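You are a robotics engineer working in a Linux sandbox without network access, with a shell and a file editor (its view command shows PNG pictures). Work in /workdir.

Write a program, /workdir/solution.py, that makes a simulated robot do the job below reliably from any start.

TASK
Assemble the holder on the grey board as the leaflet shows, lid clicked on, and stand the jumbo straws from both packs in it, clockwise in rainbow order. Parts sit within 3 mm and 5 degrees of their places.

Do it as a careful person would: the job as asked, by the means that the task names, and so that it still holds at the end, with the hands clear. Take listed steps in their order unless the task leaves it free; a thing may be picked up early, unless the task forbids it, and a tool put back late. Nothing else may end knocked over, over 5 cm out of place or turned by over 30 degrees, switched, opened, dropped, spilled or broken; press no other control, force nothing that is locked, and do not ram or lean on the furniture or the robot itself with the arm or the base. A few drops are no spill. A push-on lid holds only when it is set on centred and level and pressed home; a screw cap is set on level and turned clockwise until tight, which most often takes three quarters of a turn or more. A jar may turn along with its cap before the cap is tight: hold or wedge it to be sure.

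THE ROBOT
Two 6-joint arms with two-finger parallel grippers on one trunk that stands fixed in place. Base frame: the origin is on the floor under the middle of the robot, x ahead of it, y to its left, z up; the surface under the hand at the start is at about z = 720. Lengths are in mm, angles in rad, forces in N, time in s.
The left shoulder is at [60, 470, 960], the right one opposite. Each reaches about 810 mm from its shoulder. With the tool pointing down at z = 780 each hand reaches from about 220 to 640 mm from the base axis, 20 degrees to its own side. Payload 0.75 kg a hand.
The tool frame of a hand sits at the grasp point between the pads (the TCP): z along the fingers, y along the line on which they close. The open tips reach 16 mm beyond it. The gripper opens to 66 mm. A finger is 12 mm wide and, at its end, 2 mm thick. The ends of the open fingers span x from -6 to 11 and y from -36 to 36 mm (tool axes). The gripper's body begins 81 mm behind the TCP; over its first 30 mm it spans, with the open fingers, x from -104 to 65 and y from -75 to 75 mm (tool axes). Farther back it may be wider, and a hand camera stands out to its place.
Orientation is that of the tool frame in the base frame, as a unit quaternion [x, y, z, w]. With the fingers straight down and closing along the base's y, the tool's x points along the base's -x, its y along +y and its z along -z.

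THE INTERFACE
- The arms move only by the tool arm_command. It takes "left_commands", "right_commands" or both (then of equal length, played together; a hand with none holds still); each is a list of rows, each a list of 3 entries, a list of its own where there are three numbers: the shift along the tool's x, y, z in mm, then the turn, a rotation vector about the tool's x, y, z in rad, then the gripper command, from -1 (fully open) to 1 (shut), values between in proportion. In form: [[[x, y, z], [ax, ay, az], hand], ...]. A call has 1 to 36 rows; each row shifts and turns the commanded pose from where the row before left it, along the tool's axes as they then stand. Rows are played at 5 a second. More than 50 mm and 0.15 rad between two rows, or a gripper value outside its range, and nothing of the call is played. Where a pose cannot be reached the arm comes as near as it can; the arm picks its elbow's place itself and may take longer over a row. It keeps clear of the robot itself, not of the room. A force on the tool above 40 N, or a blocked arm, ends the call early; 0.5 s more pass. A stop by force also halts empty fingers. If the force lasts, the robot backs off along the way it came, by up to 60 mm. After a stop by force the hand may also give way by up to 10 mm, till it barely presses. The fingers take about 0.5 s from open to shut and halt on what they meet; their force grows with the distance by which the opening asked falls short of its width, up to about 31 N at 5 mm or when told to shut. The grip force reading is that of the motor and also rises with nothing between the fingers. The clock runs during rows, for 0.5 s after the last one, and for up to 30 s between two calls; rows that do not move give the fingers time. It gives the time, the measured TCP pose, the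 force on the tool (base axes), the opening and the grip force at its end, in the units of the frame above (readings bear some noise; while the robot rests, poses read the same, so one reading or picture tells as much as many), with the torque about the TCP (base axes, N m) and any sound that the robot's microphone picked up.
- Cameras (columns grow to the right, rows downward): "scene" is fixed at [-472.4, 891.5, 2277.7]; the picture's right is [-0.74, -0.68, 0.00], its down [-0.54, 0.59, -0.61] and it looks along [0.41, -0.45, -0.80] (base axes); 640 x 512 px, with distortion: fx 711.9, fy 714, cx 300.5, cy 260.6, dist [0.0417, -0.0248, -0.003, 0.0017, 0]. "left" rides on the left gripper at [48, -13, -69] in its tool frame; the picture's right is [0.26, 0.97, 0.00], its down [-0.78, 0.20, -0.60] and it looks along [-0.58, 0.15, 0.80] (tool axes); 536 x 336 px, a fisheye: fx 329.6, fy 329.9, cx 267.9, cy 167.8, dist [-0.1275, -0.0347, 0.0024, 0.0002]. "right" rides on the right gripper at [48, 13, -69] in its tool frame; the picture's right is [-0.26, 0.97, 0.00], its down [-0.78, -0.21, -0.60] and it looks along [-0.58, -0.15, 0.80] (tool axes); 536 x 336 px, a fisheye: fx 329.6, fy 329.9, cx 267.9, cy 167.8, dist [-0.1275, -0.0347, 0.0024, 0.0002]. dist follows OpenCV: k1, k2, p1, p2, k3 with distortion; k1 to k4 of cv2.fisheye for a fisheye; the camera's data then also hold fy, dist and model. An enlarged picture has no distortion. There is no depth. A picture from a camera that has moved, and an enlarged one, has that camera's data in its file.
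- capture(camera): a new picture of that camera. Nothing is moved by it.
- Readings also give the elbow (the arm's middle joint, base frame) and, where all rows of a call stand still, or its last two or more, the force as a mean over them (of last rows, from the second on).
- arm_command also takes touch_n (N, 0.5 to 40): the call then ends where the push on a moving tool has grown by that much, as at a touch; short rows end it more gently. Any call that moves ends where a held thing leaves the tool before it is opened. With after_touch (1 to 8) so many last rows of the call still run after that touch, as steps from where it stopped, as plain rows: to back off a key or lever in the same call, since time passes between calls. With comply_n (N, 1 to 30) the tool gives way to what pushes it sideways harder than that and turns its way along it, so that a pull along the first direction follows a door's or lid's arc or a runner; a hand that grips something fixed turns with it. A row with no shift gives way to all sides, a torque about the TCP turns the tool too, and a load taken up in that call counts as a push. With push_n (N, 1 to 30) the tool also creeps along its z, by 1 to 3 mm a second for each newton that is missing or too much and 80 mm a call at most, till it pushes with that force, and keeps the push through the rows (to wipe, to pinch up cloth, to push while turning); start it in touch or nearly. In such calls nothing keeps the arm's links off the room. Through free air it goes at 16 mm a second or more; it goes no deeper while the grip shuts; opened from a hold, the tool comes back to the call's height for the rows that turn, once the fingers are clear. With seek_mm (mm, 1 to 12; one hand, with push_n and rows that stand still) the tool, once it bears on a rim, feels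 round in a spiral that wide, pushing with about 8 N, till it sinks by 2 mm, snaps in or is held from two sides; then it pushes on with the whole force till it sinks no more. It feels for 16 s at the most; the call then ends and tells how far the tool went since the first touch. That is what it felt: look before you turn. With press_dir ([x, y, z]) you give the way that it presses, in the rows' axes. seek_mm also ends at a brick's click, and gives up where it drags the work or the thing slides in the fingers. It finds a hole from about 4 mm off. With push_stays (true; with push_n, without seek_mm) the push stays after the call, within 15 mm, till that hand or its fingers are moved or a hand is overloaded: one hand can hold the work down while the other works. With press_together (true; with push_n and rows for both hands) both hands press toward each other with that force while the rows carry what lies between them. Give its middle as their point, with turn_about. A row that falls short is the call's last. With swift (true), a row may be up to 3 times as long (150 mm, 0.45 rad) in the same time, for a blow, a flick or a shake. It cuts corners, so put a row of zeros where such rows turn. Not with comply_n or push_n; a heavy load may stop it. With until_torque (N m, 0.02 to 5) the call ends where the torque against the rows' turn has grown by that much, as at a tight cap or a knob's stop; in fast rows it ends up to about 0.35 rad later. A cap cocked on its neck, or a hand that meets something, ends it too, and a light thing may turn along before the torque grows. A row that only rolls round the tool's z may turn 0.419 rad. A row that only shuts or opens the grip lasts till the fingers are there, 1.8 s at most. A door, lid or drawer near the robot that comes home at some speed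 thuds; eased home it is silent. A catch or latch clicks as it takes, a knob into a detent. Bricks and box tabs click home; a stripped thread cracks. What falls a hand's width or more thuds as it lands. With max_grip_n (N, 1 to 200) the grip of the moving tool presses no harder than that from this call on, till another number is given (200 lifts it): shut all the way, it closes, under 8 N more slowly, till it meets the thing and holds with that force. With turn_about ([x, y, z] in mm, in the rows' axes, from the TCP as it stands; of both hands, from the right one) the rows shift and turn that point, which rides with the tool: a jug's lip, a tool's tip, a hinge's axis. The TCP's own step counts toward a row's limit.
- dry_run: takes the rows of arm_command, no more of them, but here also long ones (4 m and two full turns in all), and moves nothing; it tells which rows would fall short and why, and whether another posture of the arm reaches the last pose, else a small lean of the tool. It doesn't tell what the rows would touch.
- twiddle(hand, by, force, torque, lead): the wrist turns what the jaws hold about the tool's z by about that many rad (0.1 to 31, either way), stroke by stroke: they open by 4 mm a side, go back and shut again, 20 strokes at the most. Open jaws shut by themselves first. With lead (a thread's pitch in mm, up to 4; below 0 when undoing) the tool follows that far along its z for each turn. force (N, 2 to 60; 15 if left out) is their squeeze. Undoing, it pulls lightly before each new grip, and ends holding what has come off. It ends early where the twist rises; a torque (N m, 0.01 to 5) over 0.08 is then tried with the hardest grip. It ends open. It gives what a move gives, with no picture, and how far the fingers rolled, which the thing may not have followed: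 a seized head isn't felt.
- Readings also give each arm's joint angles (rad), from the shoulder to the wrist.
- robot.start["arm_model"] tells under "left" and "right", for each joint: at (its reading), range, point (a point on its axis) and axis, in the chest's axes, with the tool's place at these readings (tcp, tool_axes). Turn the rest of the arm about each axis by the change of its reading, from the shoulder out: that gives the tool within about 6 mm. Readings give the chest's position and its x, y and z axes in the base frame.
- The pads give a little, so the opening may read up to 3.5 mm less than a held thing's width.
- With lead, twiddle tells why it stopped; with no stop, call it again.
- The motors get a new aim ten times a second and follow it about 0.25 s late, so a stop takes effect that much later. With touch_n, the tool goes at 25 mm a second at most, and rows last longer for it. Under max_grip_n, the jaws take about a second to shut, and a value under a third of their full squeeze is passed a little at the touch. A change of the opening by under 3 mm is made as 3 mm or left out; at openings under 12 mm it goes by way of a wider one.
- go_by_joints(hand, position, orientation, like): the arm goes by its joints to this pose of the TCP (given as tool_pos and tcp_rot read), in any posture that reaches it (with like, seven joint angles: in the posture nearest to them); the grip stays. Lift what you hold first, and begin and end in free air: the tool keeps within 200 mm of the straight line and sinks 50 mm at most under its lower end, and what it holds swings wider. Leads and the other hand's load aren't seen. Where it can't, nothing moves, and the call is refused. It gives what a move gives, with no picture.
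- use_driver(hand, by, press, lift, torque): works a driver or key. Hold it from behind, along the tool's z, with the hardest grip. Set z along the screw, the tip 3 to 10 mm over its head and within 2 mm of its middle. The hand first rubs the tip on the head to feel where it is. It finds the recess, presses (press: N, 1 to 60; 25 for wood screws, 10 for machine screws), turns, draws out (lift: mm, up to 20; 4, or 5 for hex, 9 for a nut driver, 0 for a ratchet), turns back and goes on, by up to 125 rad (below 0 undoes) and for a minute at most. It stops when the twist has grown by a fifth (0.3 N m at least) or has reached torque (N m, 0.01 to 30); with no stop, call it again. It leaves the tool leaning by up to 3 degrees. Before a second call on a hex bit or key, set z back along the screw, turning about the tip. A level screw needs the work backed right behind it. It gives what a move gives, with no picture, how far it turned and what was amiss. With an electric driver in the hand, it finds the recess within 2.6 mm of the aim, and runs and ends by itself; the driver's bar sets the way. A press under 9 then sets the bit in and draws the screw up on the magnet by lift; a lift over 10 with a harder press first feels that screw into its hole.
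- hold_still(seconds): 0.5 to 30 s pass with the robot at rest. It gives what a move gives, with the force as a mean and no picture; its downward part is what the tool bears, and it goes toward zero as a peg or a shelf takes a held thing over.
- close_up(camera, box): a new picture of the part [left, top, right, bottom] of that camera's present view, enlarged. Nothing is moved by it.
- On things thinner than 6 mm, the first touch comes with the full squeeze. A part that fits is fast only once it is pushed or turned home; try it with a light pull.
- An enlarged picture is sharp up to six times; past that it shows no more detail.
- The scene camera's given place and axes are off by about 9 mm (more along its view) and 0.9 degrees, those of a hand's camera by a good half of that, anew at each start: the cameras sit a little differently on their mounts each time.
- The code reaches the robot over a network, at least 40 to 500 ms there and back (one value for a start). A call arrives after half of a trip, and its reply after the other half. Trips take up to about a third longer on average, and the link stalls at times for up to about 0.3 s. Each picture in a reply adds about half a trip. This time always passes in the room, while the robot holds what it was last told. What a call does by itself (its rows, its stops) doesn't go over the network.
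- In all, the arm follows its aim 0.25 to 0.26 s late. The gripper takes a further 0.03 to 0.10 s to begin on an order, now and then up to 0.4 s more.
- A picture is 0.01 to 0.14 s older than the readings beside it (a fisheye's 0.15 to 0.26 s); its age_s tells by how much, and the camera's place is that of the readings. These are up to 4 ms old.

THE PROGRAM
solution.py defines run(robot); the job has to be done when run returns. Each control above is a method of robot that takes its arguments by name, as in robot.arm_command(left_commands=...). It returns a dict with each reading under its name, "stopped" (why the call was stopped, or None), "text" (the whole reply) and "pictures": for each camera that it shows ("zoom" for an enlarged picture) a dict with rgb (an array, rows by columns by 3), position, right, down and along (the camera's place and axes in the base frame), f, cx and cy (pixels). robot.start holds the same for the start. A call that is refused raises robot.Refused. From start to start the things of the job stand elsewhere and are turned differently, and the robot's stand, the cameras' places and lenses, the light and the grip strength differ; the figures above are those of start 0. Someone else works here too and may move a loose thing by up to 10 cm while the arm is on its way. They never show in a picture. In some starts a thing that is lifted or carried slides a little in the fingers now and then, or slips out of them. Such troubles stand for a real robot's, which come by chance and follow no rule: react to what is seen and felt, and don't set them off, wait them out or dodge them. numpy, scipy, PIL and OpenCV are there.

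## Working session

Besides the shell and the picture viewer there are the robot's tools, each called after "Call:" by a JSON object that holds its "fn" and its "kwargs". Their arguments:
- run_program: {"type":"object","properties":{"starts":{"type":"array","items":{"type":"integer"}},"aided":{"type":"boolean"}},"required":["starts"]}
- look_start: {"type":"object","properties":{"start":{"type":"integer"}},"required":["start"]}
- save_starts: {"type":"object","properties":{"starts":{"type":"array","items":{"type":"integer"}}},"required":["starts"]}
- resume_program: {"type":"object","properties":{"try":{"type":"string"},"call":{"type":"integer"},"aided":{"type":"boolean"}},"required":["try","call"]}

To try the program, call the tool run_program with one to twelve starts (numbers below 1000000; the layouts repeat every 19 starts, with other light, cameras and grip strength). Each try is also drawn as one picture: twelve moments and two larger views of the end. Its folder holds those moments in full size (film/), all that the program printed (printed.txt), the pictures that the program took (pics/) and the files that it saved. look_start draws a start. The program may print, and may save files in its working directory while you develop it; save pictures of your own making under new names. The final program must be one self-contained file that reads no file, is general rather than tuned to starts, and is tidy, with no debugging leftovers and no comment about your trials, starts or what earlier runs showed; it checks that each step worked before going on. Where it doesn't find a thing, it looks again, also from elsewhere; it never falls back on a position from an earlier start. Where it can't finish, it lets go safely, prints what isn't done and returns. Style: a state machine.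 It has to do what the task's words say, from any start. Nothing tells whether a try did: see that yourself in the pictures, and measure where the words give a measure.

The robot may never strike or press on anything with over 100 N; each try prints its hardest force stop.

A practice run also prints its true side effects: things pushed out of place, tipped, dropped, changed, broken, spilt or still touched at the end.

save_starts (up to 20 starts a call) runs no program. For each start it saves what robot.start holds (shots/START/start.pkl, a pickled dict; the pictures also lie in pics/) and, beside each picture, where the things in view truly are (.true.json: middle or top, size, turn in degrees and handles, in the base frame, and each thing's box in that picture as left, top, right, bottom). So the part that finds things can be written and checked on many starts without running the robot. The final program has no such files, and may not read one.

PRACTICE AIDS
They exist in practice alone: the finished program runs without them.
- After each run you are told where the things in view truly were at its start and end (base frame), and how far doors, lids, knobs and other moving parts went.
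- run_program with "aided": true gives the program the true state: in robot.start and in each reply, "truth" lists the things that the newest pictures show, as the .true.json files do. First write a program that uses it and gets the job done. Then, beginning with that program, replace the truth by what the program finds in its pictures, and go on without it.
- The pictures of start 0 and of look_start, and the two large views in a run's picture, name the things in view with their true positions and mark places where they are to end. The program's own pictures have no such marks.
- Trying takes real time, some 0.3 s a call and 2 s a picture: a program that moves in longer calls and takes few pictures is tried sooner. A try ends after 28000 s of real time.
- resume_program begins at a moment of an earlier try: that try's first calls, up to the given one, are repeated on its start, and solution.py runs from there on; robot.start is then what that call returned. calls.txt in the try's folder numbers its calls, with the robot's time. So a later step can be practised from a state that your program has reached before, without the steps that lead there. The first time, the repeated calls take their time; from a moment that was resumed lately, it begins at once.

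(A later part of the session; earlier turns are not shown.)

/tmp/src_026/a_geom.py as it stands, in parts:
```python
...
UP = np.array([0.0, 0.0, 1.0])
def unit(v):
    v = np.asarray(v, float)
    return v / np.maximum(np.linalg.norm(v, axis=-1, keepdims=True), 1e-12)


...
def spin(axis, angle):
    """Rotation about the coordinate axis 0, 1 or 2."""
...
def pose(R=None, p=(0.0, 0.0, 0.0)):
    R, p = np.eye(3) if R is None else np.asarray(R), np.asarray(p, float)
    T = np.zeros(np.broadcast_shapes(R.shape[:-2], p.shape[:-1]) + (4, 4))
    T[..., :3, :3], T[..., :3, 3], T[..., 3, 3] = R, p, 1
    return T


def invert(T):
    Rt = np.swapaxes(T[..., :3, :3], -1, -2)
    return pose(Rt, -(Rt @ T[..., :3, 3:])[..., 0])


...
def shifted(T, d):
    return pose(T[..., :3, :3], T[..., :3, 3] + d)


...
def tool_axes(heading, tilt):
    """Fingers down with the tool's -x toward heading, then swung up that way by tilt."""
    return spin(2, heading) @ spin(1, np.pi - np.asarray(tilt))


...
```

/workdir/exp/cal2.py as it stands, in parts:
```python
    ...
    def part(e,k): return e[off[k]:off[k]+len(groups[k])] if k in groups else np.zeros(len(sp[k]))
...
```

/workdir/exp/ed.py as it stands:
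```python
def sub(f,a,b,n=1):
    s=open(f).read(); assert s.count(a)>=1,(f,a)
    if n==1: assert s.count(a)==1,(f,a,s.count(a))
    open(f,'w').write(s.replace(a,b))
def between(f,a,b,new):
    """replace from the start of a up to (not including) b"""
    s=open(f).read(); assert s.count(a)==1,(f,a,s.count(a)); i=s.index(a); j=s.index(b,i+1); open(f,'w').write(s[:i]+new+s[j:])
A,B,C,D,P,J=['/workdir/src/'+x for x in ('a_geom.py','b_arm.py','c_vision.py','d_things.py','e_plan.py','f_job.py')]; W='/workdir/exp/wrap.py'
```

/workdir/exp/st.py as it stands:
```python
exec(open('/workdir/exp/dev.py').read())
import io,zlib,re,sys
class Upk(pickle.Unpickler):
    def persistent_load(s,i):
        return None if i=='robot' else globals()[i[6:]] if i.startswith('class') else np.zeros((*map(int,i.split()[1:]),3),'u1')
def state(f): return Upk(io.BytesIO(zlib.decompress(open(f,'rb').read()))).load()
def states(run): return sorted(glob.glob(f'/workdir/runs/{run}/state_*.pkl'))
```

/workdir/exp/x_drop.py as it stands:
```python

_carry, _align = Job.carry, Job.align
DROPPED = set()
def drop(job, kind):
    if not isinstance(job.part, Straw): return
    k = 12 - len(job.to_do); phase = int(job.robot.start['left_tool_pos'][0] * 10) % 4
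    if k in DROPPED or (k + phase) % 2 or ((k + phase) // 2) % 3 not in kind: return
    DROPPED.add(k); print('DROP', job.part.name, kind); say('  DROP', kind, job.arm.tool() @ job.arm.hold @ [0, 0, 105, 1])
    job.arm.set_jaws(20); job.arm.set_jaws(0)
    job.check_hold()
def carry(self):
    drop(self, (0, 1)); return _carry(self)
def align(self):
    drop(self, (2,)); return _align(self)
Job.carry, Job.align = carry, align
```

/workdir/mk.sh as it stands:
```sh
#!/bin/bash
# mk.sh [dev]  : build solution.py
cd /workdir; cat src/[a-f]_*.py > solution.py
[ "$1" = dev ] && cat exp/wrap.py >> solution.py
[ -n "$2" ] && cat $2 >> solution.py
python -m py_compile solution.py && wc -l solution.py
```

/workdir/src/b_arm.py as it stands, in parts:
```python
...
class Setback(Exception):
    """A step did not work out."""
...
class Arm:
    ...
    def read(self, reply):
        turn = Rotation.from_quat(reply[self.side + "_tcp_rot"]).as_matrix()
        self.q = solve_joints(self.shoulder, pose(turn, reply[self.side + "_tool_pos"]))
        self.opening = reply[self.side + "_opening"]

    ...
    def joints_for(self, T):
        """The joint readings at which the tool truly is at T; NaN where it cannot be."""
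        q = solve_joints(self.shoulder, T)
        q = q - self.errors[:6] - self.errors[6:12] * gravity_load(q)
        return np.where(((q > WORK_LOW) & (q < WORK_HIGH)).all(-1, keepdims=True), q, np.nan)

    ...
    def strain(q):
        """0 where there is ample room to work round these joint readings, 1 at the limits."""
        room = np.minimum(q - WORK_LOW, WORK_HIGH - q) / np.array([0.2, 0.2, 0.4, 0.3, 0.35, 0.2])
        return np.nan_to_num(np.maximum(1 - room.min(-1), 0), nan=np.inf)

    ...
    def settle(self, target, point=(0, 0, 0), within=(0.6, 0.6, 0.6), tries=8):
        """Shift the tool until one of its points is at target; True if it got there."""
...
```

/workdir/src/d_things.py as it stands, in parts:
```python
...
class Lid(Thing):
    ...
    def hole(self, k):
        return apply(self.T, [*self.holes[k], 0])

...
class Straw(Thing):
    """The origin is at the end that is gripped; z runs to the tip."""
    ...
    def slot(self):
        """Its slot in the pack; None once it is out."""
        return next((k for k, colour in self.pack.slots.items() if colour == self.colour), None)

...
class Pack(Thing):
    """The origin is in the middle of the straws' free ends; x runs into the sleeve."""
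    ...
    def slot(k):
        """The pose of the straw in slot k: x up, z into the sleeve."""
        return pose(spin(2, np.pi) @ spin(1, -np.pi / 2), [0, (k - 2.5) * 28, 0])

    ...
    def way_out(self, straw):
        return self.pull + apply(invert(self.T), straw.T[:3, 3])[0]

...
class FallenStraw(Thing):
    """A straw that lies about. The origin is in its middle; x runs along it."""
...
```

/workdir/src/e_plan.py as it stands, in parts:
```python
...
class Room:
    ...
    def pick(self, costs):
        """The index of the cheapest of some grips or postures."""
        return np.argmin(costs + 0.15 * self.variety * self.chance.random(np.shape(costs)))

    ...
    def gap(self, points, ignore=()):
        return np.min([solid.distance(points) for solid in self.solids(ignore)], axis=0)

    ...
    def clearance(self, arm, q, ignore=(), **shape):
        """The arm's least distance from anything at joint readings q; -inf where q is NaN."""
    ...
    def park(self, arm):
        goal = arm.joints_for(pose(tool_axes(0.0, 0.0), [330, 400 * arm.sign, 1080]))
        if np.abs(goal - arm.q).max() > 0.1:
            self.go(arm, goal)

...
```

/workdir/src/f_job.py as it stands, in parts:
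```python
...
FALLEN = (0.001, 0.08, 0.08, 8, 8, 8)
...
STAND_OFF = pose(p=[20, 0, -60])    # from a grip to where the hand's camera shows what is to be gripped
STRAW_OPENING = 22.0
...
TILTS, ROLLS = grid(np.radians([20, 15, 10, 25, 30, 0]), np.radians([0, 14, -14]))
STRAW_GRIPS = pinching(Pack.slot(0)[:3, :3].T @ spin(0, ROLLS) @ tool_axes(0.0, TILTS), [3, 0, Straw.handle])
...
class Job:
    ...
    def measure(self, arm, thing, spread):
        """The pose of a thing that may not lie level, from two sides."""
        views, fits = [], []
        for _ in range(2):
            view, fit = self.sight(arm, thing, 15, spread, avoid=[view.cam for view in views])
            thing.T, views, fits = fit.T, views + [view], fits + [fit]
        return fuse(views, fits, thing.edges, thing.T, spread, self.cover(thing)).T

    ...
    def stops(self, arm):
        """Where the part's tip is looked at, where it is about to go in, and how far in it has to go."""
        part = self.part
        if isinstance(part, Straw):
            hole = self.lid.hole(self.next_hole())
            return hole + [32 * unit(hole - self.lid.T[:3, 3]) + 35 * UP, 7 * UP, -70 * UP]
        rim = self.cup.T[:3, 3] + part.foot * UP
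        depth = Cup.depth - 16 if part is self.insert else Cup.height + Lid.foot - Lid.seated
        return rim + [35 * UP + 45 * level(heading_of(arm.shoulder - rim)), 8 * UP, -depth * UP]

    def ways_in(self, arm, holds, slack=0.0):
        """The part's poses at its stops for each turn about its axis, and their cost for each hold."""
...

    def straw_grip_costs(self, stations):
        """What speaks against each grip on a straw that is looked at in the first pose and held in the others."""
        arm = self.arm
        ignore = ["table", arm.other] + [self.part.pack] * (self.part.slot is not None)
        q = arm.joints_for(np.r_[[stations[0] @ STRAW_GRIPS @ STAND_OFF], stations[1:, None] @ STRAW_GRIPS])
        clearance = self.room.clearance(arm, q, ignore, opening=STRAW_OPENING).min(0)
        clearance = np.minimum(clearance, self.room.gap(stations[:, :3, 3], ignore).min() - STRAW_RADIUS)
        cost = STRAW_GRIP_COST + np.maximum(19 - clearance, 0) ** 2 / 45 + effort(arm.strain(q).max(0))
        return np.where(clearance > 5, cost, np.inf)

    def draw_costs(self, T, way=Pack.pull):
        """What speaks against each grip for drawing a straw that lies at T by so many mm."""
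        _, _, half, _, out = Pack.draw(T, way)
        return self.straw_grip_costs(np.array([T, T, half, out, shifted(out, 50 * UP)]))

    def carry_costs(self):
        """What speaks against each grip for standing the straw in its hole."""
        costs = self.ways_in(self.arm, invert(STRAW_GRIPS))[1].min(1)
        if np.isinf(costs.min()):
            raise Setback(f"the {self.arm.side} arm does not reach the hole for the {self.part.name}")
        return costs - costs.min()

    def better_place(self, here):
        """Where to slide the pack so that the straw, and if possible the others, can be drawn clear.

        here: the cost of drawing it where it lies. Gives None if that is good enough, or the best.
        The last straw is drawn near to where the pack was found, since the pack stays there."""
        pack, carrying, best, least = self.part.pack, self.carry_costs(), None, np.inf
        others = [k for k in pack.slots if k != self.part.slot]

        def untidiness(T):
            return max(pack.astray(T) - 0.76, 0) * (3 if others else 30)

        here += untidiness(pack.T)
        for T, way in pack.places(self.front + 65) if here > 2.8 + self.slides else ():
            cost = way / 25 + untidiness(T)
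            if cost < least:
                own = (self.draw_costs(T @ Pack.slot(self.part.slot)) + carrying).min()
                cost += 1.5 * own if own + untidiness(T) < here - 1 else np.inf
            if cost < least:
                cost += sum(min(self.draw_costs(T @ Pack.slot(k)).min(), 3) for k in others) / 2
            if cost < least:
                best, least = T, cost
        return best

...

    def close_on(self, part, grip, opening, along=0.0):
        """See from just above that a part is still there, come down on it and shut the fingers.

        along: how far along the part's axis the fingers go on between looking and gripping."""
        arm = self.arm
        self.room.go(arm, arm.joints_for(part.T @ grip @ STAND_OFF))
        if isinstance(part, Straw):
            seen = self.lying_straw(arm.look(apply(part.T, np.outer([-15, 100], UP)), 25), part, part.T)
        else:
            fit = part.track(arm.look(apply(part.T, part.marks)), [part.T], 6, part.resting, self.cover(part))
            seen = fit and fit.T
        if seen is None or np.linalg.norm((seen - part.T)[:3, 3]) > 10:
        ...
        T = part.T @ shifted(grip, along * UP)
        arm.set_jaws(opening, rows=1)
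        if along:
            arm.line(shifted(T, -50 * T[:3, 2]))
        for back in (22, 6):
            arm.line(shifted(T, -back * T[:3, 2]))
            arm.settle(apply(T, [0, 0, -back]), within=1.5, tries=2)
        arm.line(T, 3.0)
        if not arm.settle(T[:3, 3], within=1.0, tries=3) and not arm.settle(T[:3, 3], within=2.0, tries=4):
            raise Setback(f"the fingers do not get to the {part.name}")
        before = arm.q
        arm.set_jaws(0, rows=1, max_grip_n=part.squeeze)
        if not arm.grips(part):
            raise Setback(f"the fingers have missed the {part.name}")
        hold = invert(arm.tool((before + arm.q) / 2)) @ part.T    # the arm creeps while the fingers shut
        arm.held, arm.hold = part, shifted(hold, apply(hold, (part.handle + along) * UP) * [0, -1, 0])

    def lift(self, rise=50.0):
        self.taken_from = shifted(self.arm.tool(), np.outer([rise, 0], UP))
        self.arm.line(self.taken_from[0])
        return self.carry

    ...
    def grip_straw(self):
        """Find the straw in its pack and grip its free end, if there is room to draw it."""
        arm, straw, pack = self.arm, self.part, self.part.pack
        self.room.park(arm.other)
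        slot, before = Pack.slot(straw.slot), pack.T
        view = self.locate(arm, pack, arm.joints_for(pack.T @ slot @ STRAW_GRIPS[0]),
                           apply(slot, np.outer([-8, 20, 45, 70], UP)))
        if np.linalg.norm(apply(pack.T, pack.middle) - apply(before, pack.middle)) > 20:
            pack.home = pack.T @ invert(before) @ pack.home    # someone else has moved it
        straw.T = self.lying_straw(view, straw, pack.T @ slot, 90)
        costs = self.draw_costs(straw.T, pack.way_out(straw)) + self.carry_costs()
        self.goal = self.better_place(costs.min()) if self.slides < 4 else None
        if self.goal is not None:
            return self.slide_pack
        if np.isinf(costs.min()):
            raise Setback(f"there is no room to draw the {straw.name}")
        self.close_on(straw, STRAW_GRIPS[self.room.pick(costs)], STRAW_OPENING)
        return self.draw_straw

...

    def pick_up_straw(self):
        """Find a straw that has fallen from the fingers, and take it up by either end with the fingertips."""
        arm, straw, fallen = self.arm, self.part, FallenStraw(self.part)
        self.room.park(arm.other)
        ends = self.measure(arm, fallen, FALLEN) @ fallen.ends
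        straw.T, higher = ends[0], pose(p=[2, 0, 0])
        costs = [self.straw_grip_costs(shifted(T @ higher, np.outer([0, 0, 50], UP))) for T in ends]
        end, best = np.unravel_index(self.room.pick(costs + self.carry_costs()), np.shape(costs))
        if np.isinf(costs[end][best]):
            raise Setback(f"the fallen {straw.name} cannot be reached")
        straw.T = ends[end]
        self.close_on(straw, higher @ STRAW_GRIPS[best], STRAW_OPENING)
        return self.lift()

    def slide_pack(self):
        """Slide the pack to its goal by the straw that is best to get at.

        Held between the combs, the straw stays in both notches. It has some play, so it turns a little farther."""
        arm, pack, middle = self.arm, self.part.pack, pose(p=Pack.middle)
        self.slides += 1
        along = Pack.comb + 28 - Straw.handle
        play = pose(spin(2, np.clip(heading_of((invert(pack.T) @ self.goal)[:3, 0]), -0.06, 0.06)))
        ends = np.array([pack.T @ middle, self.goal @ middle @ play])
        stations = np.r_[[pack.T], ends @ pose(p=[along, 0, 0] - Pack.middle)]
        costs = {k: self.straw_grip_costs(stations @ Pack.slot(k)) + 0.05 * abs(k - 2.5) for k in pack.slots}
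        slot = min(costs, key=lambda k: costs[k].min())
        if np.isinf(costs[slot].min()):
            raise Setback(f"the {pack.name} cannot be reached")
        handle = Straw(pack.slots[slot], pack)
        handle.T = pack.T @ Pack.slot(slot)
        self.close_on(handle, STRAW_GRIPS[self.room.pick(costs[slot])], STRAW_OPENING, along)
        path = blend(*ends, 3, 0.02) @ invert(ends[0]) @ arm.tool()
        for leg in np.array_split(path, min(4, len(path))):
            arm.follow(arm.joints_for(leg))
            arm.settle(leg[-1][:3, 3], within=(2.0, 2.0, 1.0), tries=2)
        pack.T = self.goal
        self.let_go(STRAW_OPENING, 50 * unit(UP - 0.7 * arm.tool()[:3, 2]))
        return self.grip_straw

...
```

```bash
cd /workdir; cat > exp/fs.py <<'E'
exec(open('/workdir/exp/st.py').read())
np.set_printoptions(precision=1,suppress=True,linewidth=220)
for s in (42,22,26,33,37,44,48):
    f=[f for f in states(f'032_start{s}') if 'pick_up' in f][-1]; job,name,c=state(f)
    straw=job.part; T0=straw.T
    for a in job.arms: a.q=a.joints_for(pose(tool_axes(0.0, 0.0), [330, 400 * a.sign, 1080]))
    ends=[T0, T0@pose(spin(0,np.pi),[0,0,210])]
    print(s,job.arm.side,[T[:3,3] for T in ends])
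    for arm in job.arms:
        job.arm=arm
        try: cc=job.carry_costs()
        except Setback: cc=np.inf
        for T in ends:
            st=shifted(T@pose(p=[2,0,0]),np.outer([0,0,50],UP))
            q=arm.joints_for(np.r_[[st[0]@STRAW_GRIPS@STAND_OFF],st[1:,None]@STRAW_GRIPS])
            cl=job.room.clearance(arm,q,['table',arm.other],opening=22).min(0)
            print('  ',arm.side,'gap %.0f'%(job.room.gap(st[:,:3,3],['table']).min()-6),'strain %.2f'%arm.strain(q).max(0).min(),'clear %.0f'%cl.max(),'carry %.1f'%np.min(cc),'total %.1f'%(job.straw_grip_costs(st)+cc).min())
E
python exp/fs.py 2>&1 | tail -40; cat src/a_geom.py | sed -n 1,157p
```

```text
42 left [array([556.8,  80.7, 732. ]), array([540.3, 289.9, 737.9])]
   left gap 72 strain inf clear -inf carry 0.0 total inf
   left gap -9 strain 0.00 clear -8 carry 0.0 total inf
   right gap 72 strain inf clear -inf carry 0.0 total inf
   right gap -9 strain inf clear -inf carry 0.0 total inf
22 left [array([425.9, 162.6, 726.6]), array([383.2, 367.7, 741.3])]
   left gap -2 strain 0.00 clear -7 carry 0.0 total inf
   left gap -6 strain 0.00 clear -8 carry 0.0 total inf
   right gap -2 strain inf clear -inf carry 0.0 total inf
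   right gap -6 strain inf clear -inf carry 0.0 total inf
26 left [array([ 456.7, -137. ,  739.1]), array([ 537.2, -330.6,  727.3])]
   left gap 42 strain inf clear -inf carry 0.0 total inf
   left gap -15 strain inf clear -inf carry 0.0 total inf
   right gap 42 strain 0.00 clear 8 carry 0.0 total 4.4
   right gap -15 strain 0.00 clear -11 carry 0.0 total inf
33 left [array([ 410. , -130.5,  732.8]), array([ 470.6, -331.6,  730.6])]
   left gap 17 strain inf clear -inf carry 0.0 total inf
   left gap -16 strain inf clear -inf carry 0.0 total inf
   right gap 17 strain 0.00 clear -23 carry 0.0 total inf
   right gap -16 strain 0.00 clear -8 carry 0.0 total inf
37 left [array([306.1,   2.5, 731.8]), array([ 385.9, -191.7,  731.3])]
   left gap 28 strain 0.00 clear 0 carry 0.0 total inf
   left gap -16 strain inf clear -inf carry 0.0 total inf
   right gap 28 strain 0.00 clear -6 carry 0.0 total inf
   right gap -16 strain 0.00 clear -10 carry 0.0 total inf
44 right [array([401.6, -33.5, 726.4]), array([ 389.8, -243.2,  726.6])]
   left gap 21 strain 0.21 clear -36 carry 0.0 total inf
   left gap -7 strain inf clear -inf carry 0.0 total inf
   right gap 21 strain 0.00 clear -18 carry 0.0 total inf
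   right gap -7 strain 0.00 clear 1 carry 0.0 total inf
48 right [array([291.9, -35.4, 731.4]), array([374.8, 157.6, 732.6])]
   left gap 65 strain 0.00 clear 1 carry 0.0 total inf
   left gap 42 strain 0.00 clear 8 carry 0.0 total 4.0
   right gap 65 strain 0.00 clear 42 carry 0.0 total 0.7
   right gap 42 strain inf clear -inf carry 0.0 total inf
import copy

import cv2
import numpy as np
from scipy.optimize import least_squares, linear_sum_assignment
from scipy.sparse.csgraph import dijkstra
from scipy.spatial.distance import cdist
from scipy.spatial.transform import Rotation

# ---------------------------------------------------------------- geometry
# Poses are 4 x 4 matrices, lengths mm, angles rad. Most helpers take batches.

UP = np.array([0.0, 0.0, 1.0])


def unit(v):
    v = np.asarray(v, float)
    return v / np.maximum(np.linalg.norm(v, axis=-1, keepdims=True), 1e-12)


def wrap(angle, period=2 * np.pi):
    return (angle + period / 2) % period - period / 2


def level(heading):
    """The horizontal unit vector with this heading."""
    return np.stack([np.cos(heading), np.sin(heading), np.zeros_like(heading, float)], -1)


def heading_of(v):
    return np.arctan2(v[..., 1], v[..., 0])


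def spin(axis, angle):
    """Rotation about the coordinate axis 0, 1 or 2."""
    angle = np.asarray(angle, float)
    i, j = (axis + 1) % 3, (axis + 2) % 3
    R = np.zeros(angle.shape + (3, 3))
    R[..., axis, axis] = 1
    R[..., i, i] = R[..., j, j] = np.cos(angle)
    R[..., j, i] = np.sin(angle)
    R[..., i, j] = -R[..., j, i]
    return R


def exp_rot(v):
    return Rotation.from_rotvec(np.array(v, float)).as_matrix()


def log_rot(R):
    return Rotation.from_matrix(np.array(R, float)).as_rotvec()


def pose(R=None, p=(0.0, 0.0, 0.0)):
    R, p = np.eye(3) if R is None else np.asarray(R), np.asarray(p, float)
    T = np.zeros(np.broadcast_shapes(R.shape[:-2], p.shape[:-1]) + (4, 4))
    T[..., :3, :3], T[..., :3, 3], T[..., 3, 3] = R, p, 1
    return T


def invert(T):
    Rt = np.swapaxes(T[..., :3, :3], -1, -2)
    return pose(Rt, -(Rt @ T[..., :3, 3:])[..., 0])


def apply(T, points):
    return np.asarray(points, float) @ np.swapaxes(T[..., :3, :3], -1, -2) + (
        T[:3, 3] if T.ndim == 2 else T[..., None, :3, 3])


def twist(x):
    """The pose with rotation vector x[:3] and shift x[3:]."""
    x = np.asarray(x, float)
    return pose(exp_rot(x[..., :3]), x[..., 3:])


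def untwist(T):
    return np.concatenate([log_rot(T[..., :3, :3]), T[..., :3, 3]], -1)


def shifted(T, d):
    return pose(T[..., :3, :3], T[..., :3, 3] + d)


def upright(x, y, z, yaw=0.0):
    return pose(spin(2, yaw), np.stack(np.broadcast_arrays(x, y, z), -1))


def grid(*axes):
    """All combinations of the values, one flat array for each axis."""
    return [a.ravel() for a in np.meshgrid(*axes, indexing="ij")]


def tool_axes(heading, tilt):
    """Fingers down with the tool's -x toward heading, then swung up that way by tilt."""
    return spin(2, heading) @ spin(1, np.pi - np.asarray(tilt))


def blend(A, B, step=12.0, turn=0.06):
    """Poses from A (left out) to B along a straight line."""
    w, d = log_rot(A[:3, :3].T @ B[:3, :3]), B[:3, 3] - A[:3, 3]
    n = max(1, int(np.ceil(max(np.linalg.norm(d) / step, np.linalg.norm(w) / turn))))
    s = np.arange(1, n + 1)[:, None] / n
    return pose(A[:3, :3] @ exp_rot(s * w), A[:3, 3] + s * d)


# -------------------------------------------------------------- kinematics

ELBOW = np.array([59.5, 0.0, 300.0])
FOREARM, HAND = 300.0, 200.0
JOINT_AXES = (2, 1, 1, 2, 1, 2)
LINKS = np.array([[0, 0, 0], ELBOW, [0, 0, FOREARM], [0, 0, 0], [0, 0, 0], [0, 0, HAND]])
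# The joints' ranges, less some margin and the postures with a stretched elbow or wrist.
WORK_LOW = np.array([-2.97, -1.73, 0.48, -2.3, 0.25, -2.97])
WORK_HIGH = np.array([2.97, 1.14, 3.02, 2.3, 2.11, 2.97])


def chain(shoulder, q):
    """Tool pose, joint axes and joint places for joint angles q."""
    q = np.asarray(q, float)
    R, p = np.eye(3), shoulder + np.zeros(q.shape[:-1] + (3,))
    axes, places = [], []
    for k, axis in enumerate(JOINT_AXES):
        R = R @ spin(axis, q[..., k])
        axes.append(R[..., axis])
        places.append(p)
        p = p + R @ LINKS[k]
    return pose(R, p), np.stack(axes, -2), np.stack(places, -2)


def solve_joints(shoulder, T):
    """Elbow-up joint angles for tool pose T; NaN where it is out of reach."""
    R = T[..., :3, :3]
    w = T[..., :3, 3] - HAND * R[..., 2] - shoulder
    upper, out = np.linalg.norm(ELBOW), np.hypot(w[..., 0], w[..., 1])
    cosine = (out ** 2 + w[..., 2] ** 2 - upper ** 2 - FOREARM ** 2) / (2 * upper * FOREARM)
    bend = np.arccos(np.where(np.abs(cosine) < 1, cosine, np.nan))
    crank = np.arctan2(ELBOW[0], ELBOW[2])
    q1, q3 = heading_of(w), bend + crank
    q2 = np.arctan2(out, w[..., 2]) - crank - np.arctan2(
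        FOREARM * np.sin(bend), upper + FOREARM * np.cos(bend))
    M = np.swapaxes(spin(2, q1) @ spin(1, q2 + q3), -1, -2) @ R
    q5 = np.arctan2(np.hypot(M[..., 0, 2], M[..., 1, 2]), M[..., 2, 2])
    return np.stack([q1, q2, q3, np.arctan2(M[..., 1, 2], M[..., 0, 2]), q5,
                     np.arctan2(M[..., 2, 1], -M[..., 2, 0])], -1)


def gravity_load(q):
    """The arm's own weight as a torque on each joint, in N m (approximate masses)."""
    T, axes, places = chain(np.zeros(3), q)
    elbow, wrist = places[..., 2, :], places[..., 3, :]
    load = np.zeros(np.shape(q))
    for kg, centre, joints in ((0.9, elbow / 2, 2), (0.9, (elbow + wrist) / 2, 3),
                               (1.1, 0.6 * wrist + 0.4 * T[..., :3, 3], 6)):
        torque = np.cross(centre[..., None, :] - places, -9.81e-3 * kg * UP)
        load[..., :joints] += (torque * axes).sum(-1)[..., :joints]
    return load
```

```bash
cd /workdir; cp -r src /tmp/src_032; python - <<'E'
exec(open('exp/ed.py').read())
sub(J,'''    def straw_grip_costs(self, stations):
        """What speaks against each grip on a straw that is looked at in the first pose and held in the others."""
        arm = self.arm
''','''    def straw_grip_costs(self, arm, stations):
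        """What speaks against each grip on a straw that is looked at in the first pose and held in the others."""
''')
sub(J,"return self.straw_grip_costs(np.array([T, T, half, out, shifted(out, 50 * UP)]))","return self.straw_grip_costs(self.arm, np.array([T, T, half, out, shifted(out, 50 * UP)]))")
between(J,"    def carry_costs(self):","    def better_place",'''    def carry_costs(self, arm):
        """How much worse than the best each grip is for standing the straw in its hole."""
        costs = self.ways_in(arm, invert(STRAW_GRIPS))[1].min(1)
        return costs - np.nan_to_num(costs.min())

''')
sub(J,"self.part.pack, self.carry_costs(), None, np.inf","self.part.pack, self.carry_costs(self.arm), None, np.inf")
sub(J,"pack.way_out(straw)) + self.carry_costs()","pack.way_out(straw)) + self.carry_costs(arm)")
sub(J,'f"there is no room to draw the {straw.name}"','f"no grip will do to draw the {straw.name} and stand it up"')
sub(J,"costs = {k: self.straw_grip_costs(stations @ Pack.slot(k)) + 0.05 * abs(k - 2.5) for k in pack.slots}","costs = {k: self.straw_grip_costs(arm, stations @ Pack.slot(k)) + 0.05 * abs(k - 2.5) for k in pack.slots}")
between(J,"    def pick_up_straw(self):","    def slide_pack",'''    def pick_up_straw(self):
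        """Find a straw that has fallen, and take it up with the fingertips of either hand, not far from an end."""
        straw, fallen = self.part, FallenStraw(self.part)
        self.room.park(self.arm.other)
        ends = self.measure(self.arm, fallen, FALLEN) @ fallen.ends
        straw.T, straw.handle = ends[0], Straw.handle
        ways, costs = [], []
        for arm in self.arms:
            carrying = self.carry_costs(arm) + 6 * np.abs(ROLLS)
            for T, along in itertools.product(ends, (0, 15, 30, 45)):
                stations = shifted(T @ pose(p=[2, 0, along]), np.outer([0, 0, 50], UP))
                ways += [(arm, T, along, pose(p=[2, 0, along]) @ grip) for grip in STRAW_GRIPS]
                costs += list(self.straw_grip_costs(arm, stations) + carrying + along / 20)
        if np.isinf(min(costs)):
            raise Setback(f"the fallen {straw.name} cannot be reached")
        self.arm, straw.T, along, grip = ways[self.room.pick(costs)]
        straw.handle += along
        self.room.park(self.arm.other)
        self.close_on(straw, grip, STRAW_OPENING, early=4.0)
        return self.lift()

''')
sub(J,'''    def close_on(self, part, grip, opening, along=0.0):
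        """See from just above that a part is still there, come down on it and shut the fingers.

        along: how far along the part's axis the fingers go on between looking and gripping."""''','''    def close_on(self, part, grip, opening, along=0.0, early=0.0):
        """See from just above that a part is still there, come down on it and shut the fingers.

        along: how far along the part's axis the fingers go on between looking and gripping.
        early: how much too early the fingertips may meet what the part lies on."""''')
sub(J,'''        if not arm.settle(T[:3, 3], within=1.0, tries=3) and not arm.settle(T[:3, 3], within=2.0, tries=4):
''','''        if not any(arm.settle(T[:3, 3], within=mm + early * UP, tries=tries) for mm, tries in ((1, 3), (2, 4))):
''')
sub(J,"return hole + [32 * unit(hole - self.lid.T[:3, 3]) + 35 * UP, 7 * UP, -70 * UP]","return hole + [32 * unit(hole - self.lid.T[:3, 3]) + 35 * UP, 7 * UP, (part.handle - 86) * UP]")
sub(A,"import copy\n","import copy\nimport itertools\n")
E
cat > exp/fs.py <<'E'
exec(open('/workdir/exp/st.py').read())
np.set_printoptions(precision=1,suppress=True,linewidth=220)
import time
for s in (42,22,26,33,37,44,48):
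    f=[f for f in states(f'032_start{s}') if 'pick_up' in f][-1]; job,name,c=state(f)
    T0=job.part.T.copy(); job.room.variety=0
    for a in job.arms: a.q=a.joints_for(pose(tool_axes(0.0, 0.0), [330, 400 * a.sign, 1080]))
    job.room.park=lambda a:None; job.measure=lambda *a:T0@invert(FallenStraw.ends[0]); job.lift=lambda:None
    def close_on(part,grip,*a,**k): print(s,job.arm.side,part.T[:3,3],part.handle,(part.T@grip)[:3,2],job.room.clearance(job.arm,job.arm.joints_for(part.T@grip),['table',job.arm.other],opening=22))
    job.close_on=close_on; t=time.time()
    try: job.pick_up_straw()
    except Setback as e: print(s,e)
E
cat exp/dev.py | head; ./mk.sh dev exp/x_drop.py; python exp/fs.py 2>&1 | tail
```

```text
import pickle,glob,os,time
for f in sorted(glob.glob('/workdir/src/[a-f]_*.py')): exec(compile(open(f).read(),f,'exec'))
exec(open('/workdir/mont.py').read().split("if __name__")[0])
np.set_printoptions(precision=2,suppress=True,linewidth=200)
class Still:
    def __init__(s,start): s.start=start
def draw(view,pic,model,T,cyl=(),im=None,gain=1.0):
    im=np.clip(pic['rgb'][...,::-1]*gain,0,255).astype('u1').copy() if im is None else im
    M=invert(view.cam)@T
    for P,t,c in model(invert(M)[:3,3]):
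1998 solution.py
42 left [556.8  80.7 732. ] 46.0 [ 0.2  0.  -1. ] 42.89873781856541
22 left [425.9 162.6 726.6] 61.0 [ 0.2  0.4 -0.9] 7.282105655267323
26 right [ 456.7 -137.   739.1] 46.0 [-0.   0.1 -1. ] 21.143538681003477
33 right [ 470.6 -331.6  730.6] 61.0 [-0.1  0.3 -0.9] 17.330364130155107
37 right [ 385.9 -191.7  731.3] 61.0 [-0.1  0.2 -1. ] 15.955123649288844
44 right [ 389.8 -243.2  726.6] 46.0 [ 0.   0.3 -0.9] 13.42087042627977
48 right [291.9 -35.4 731.4] 16.0 [-0.1  0.4 -0.9] 26.35527826795022
```

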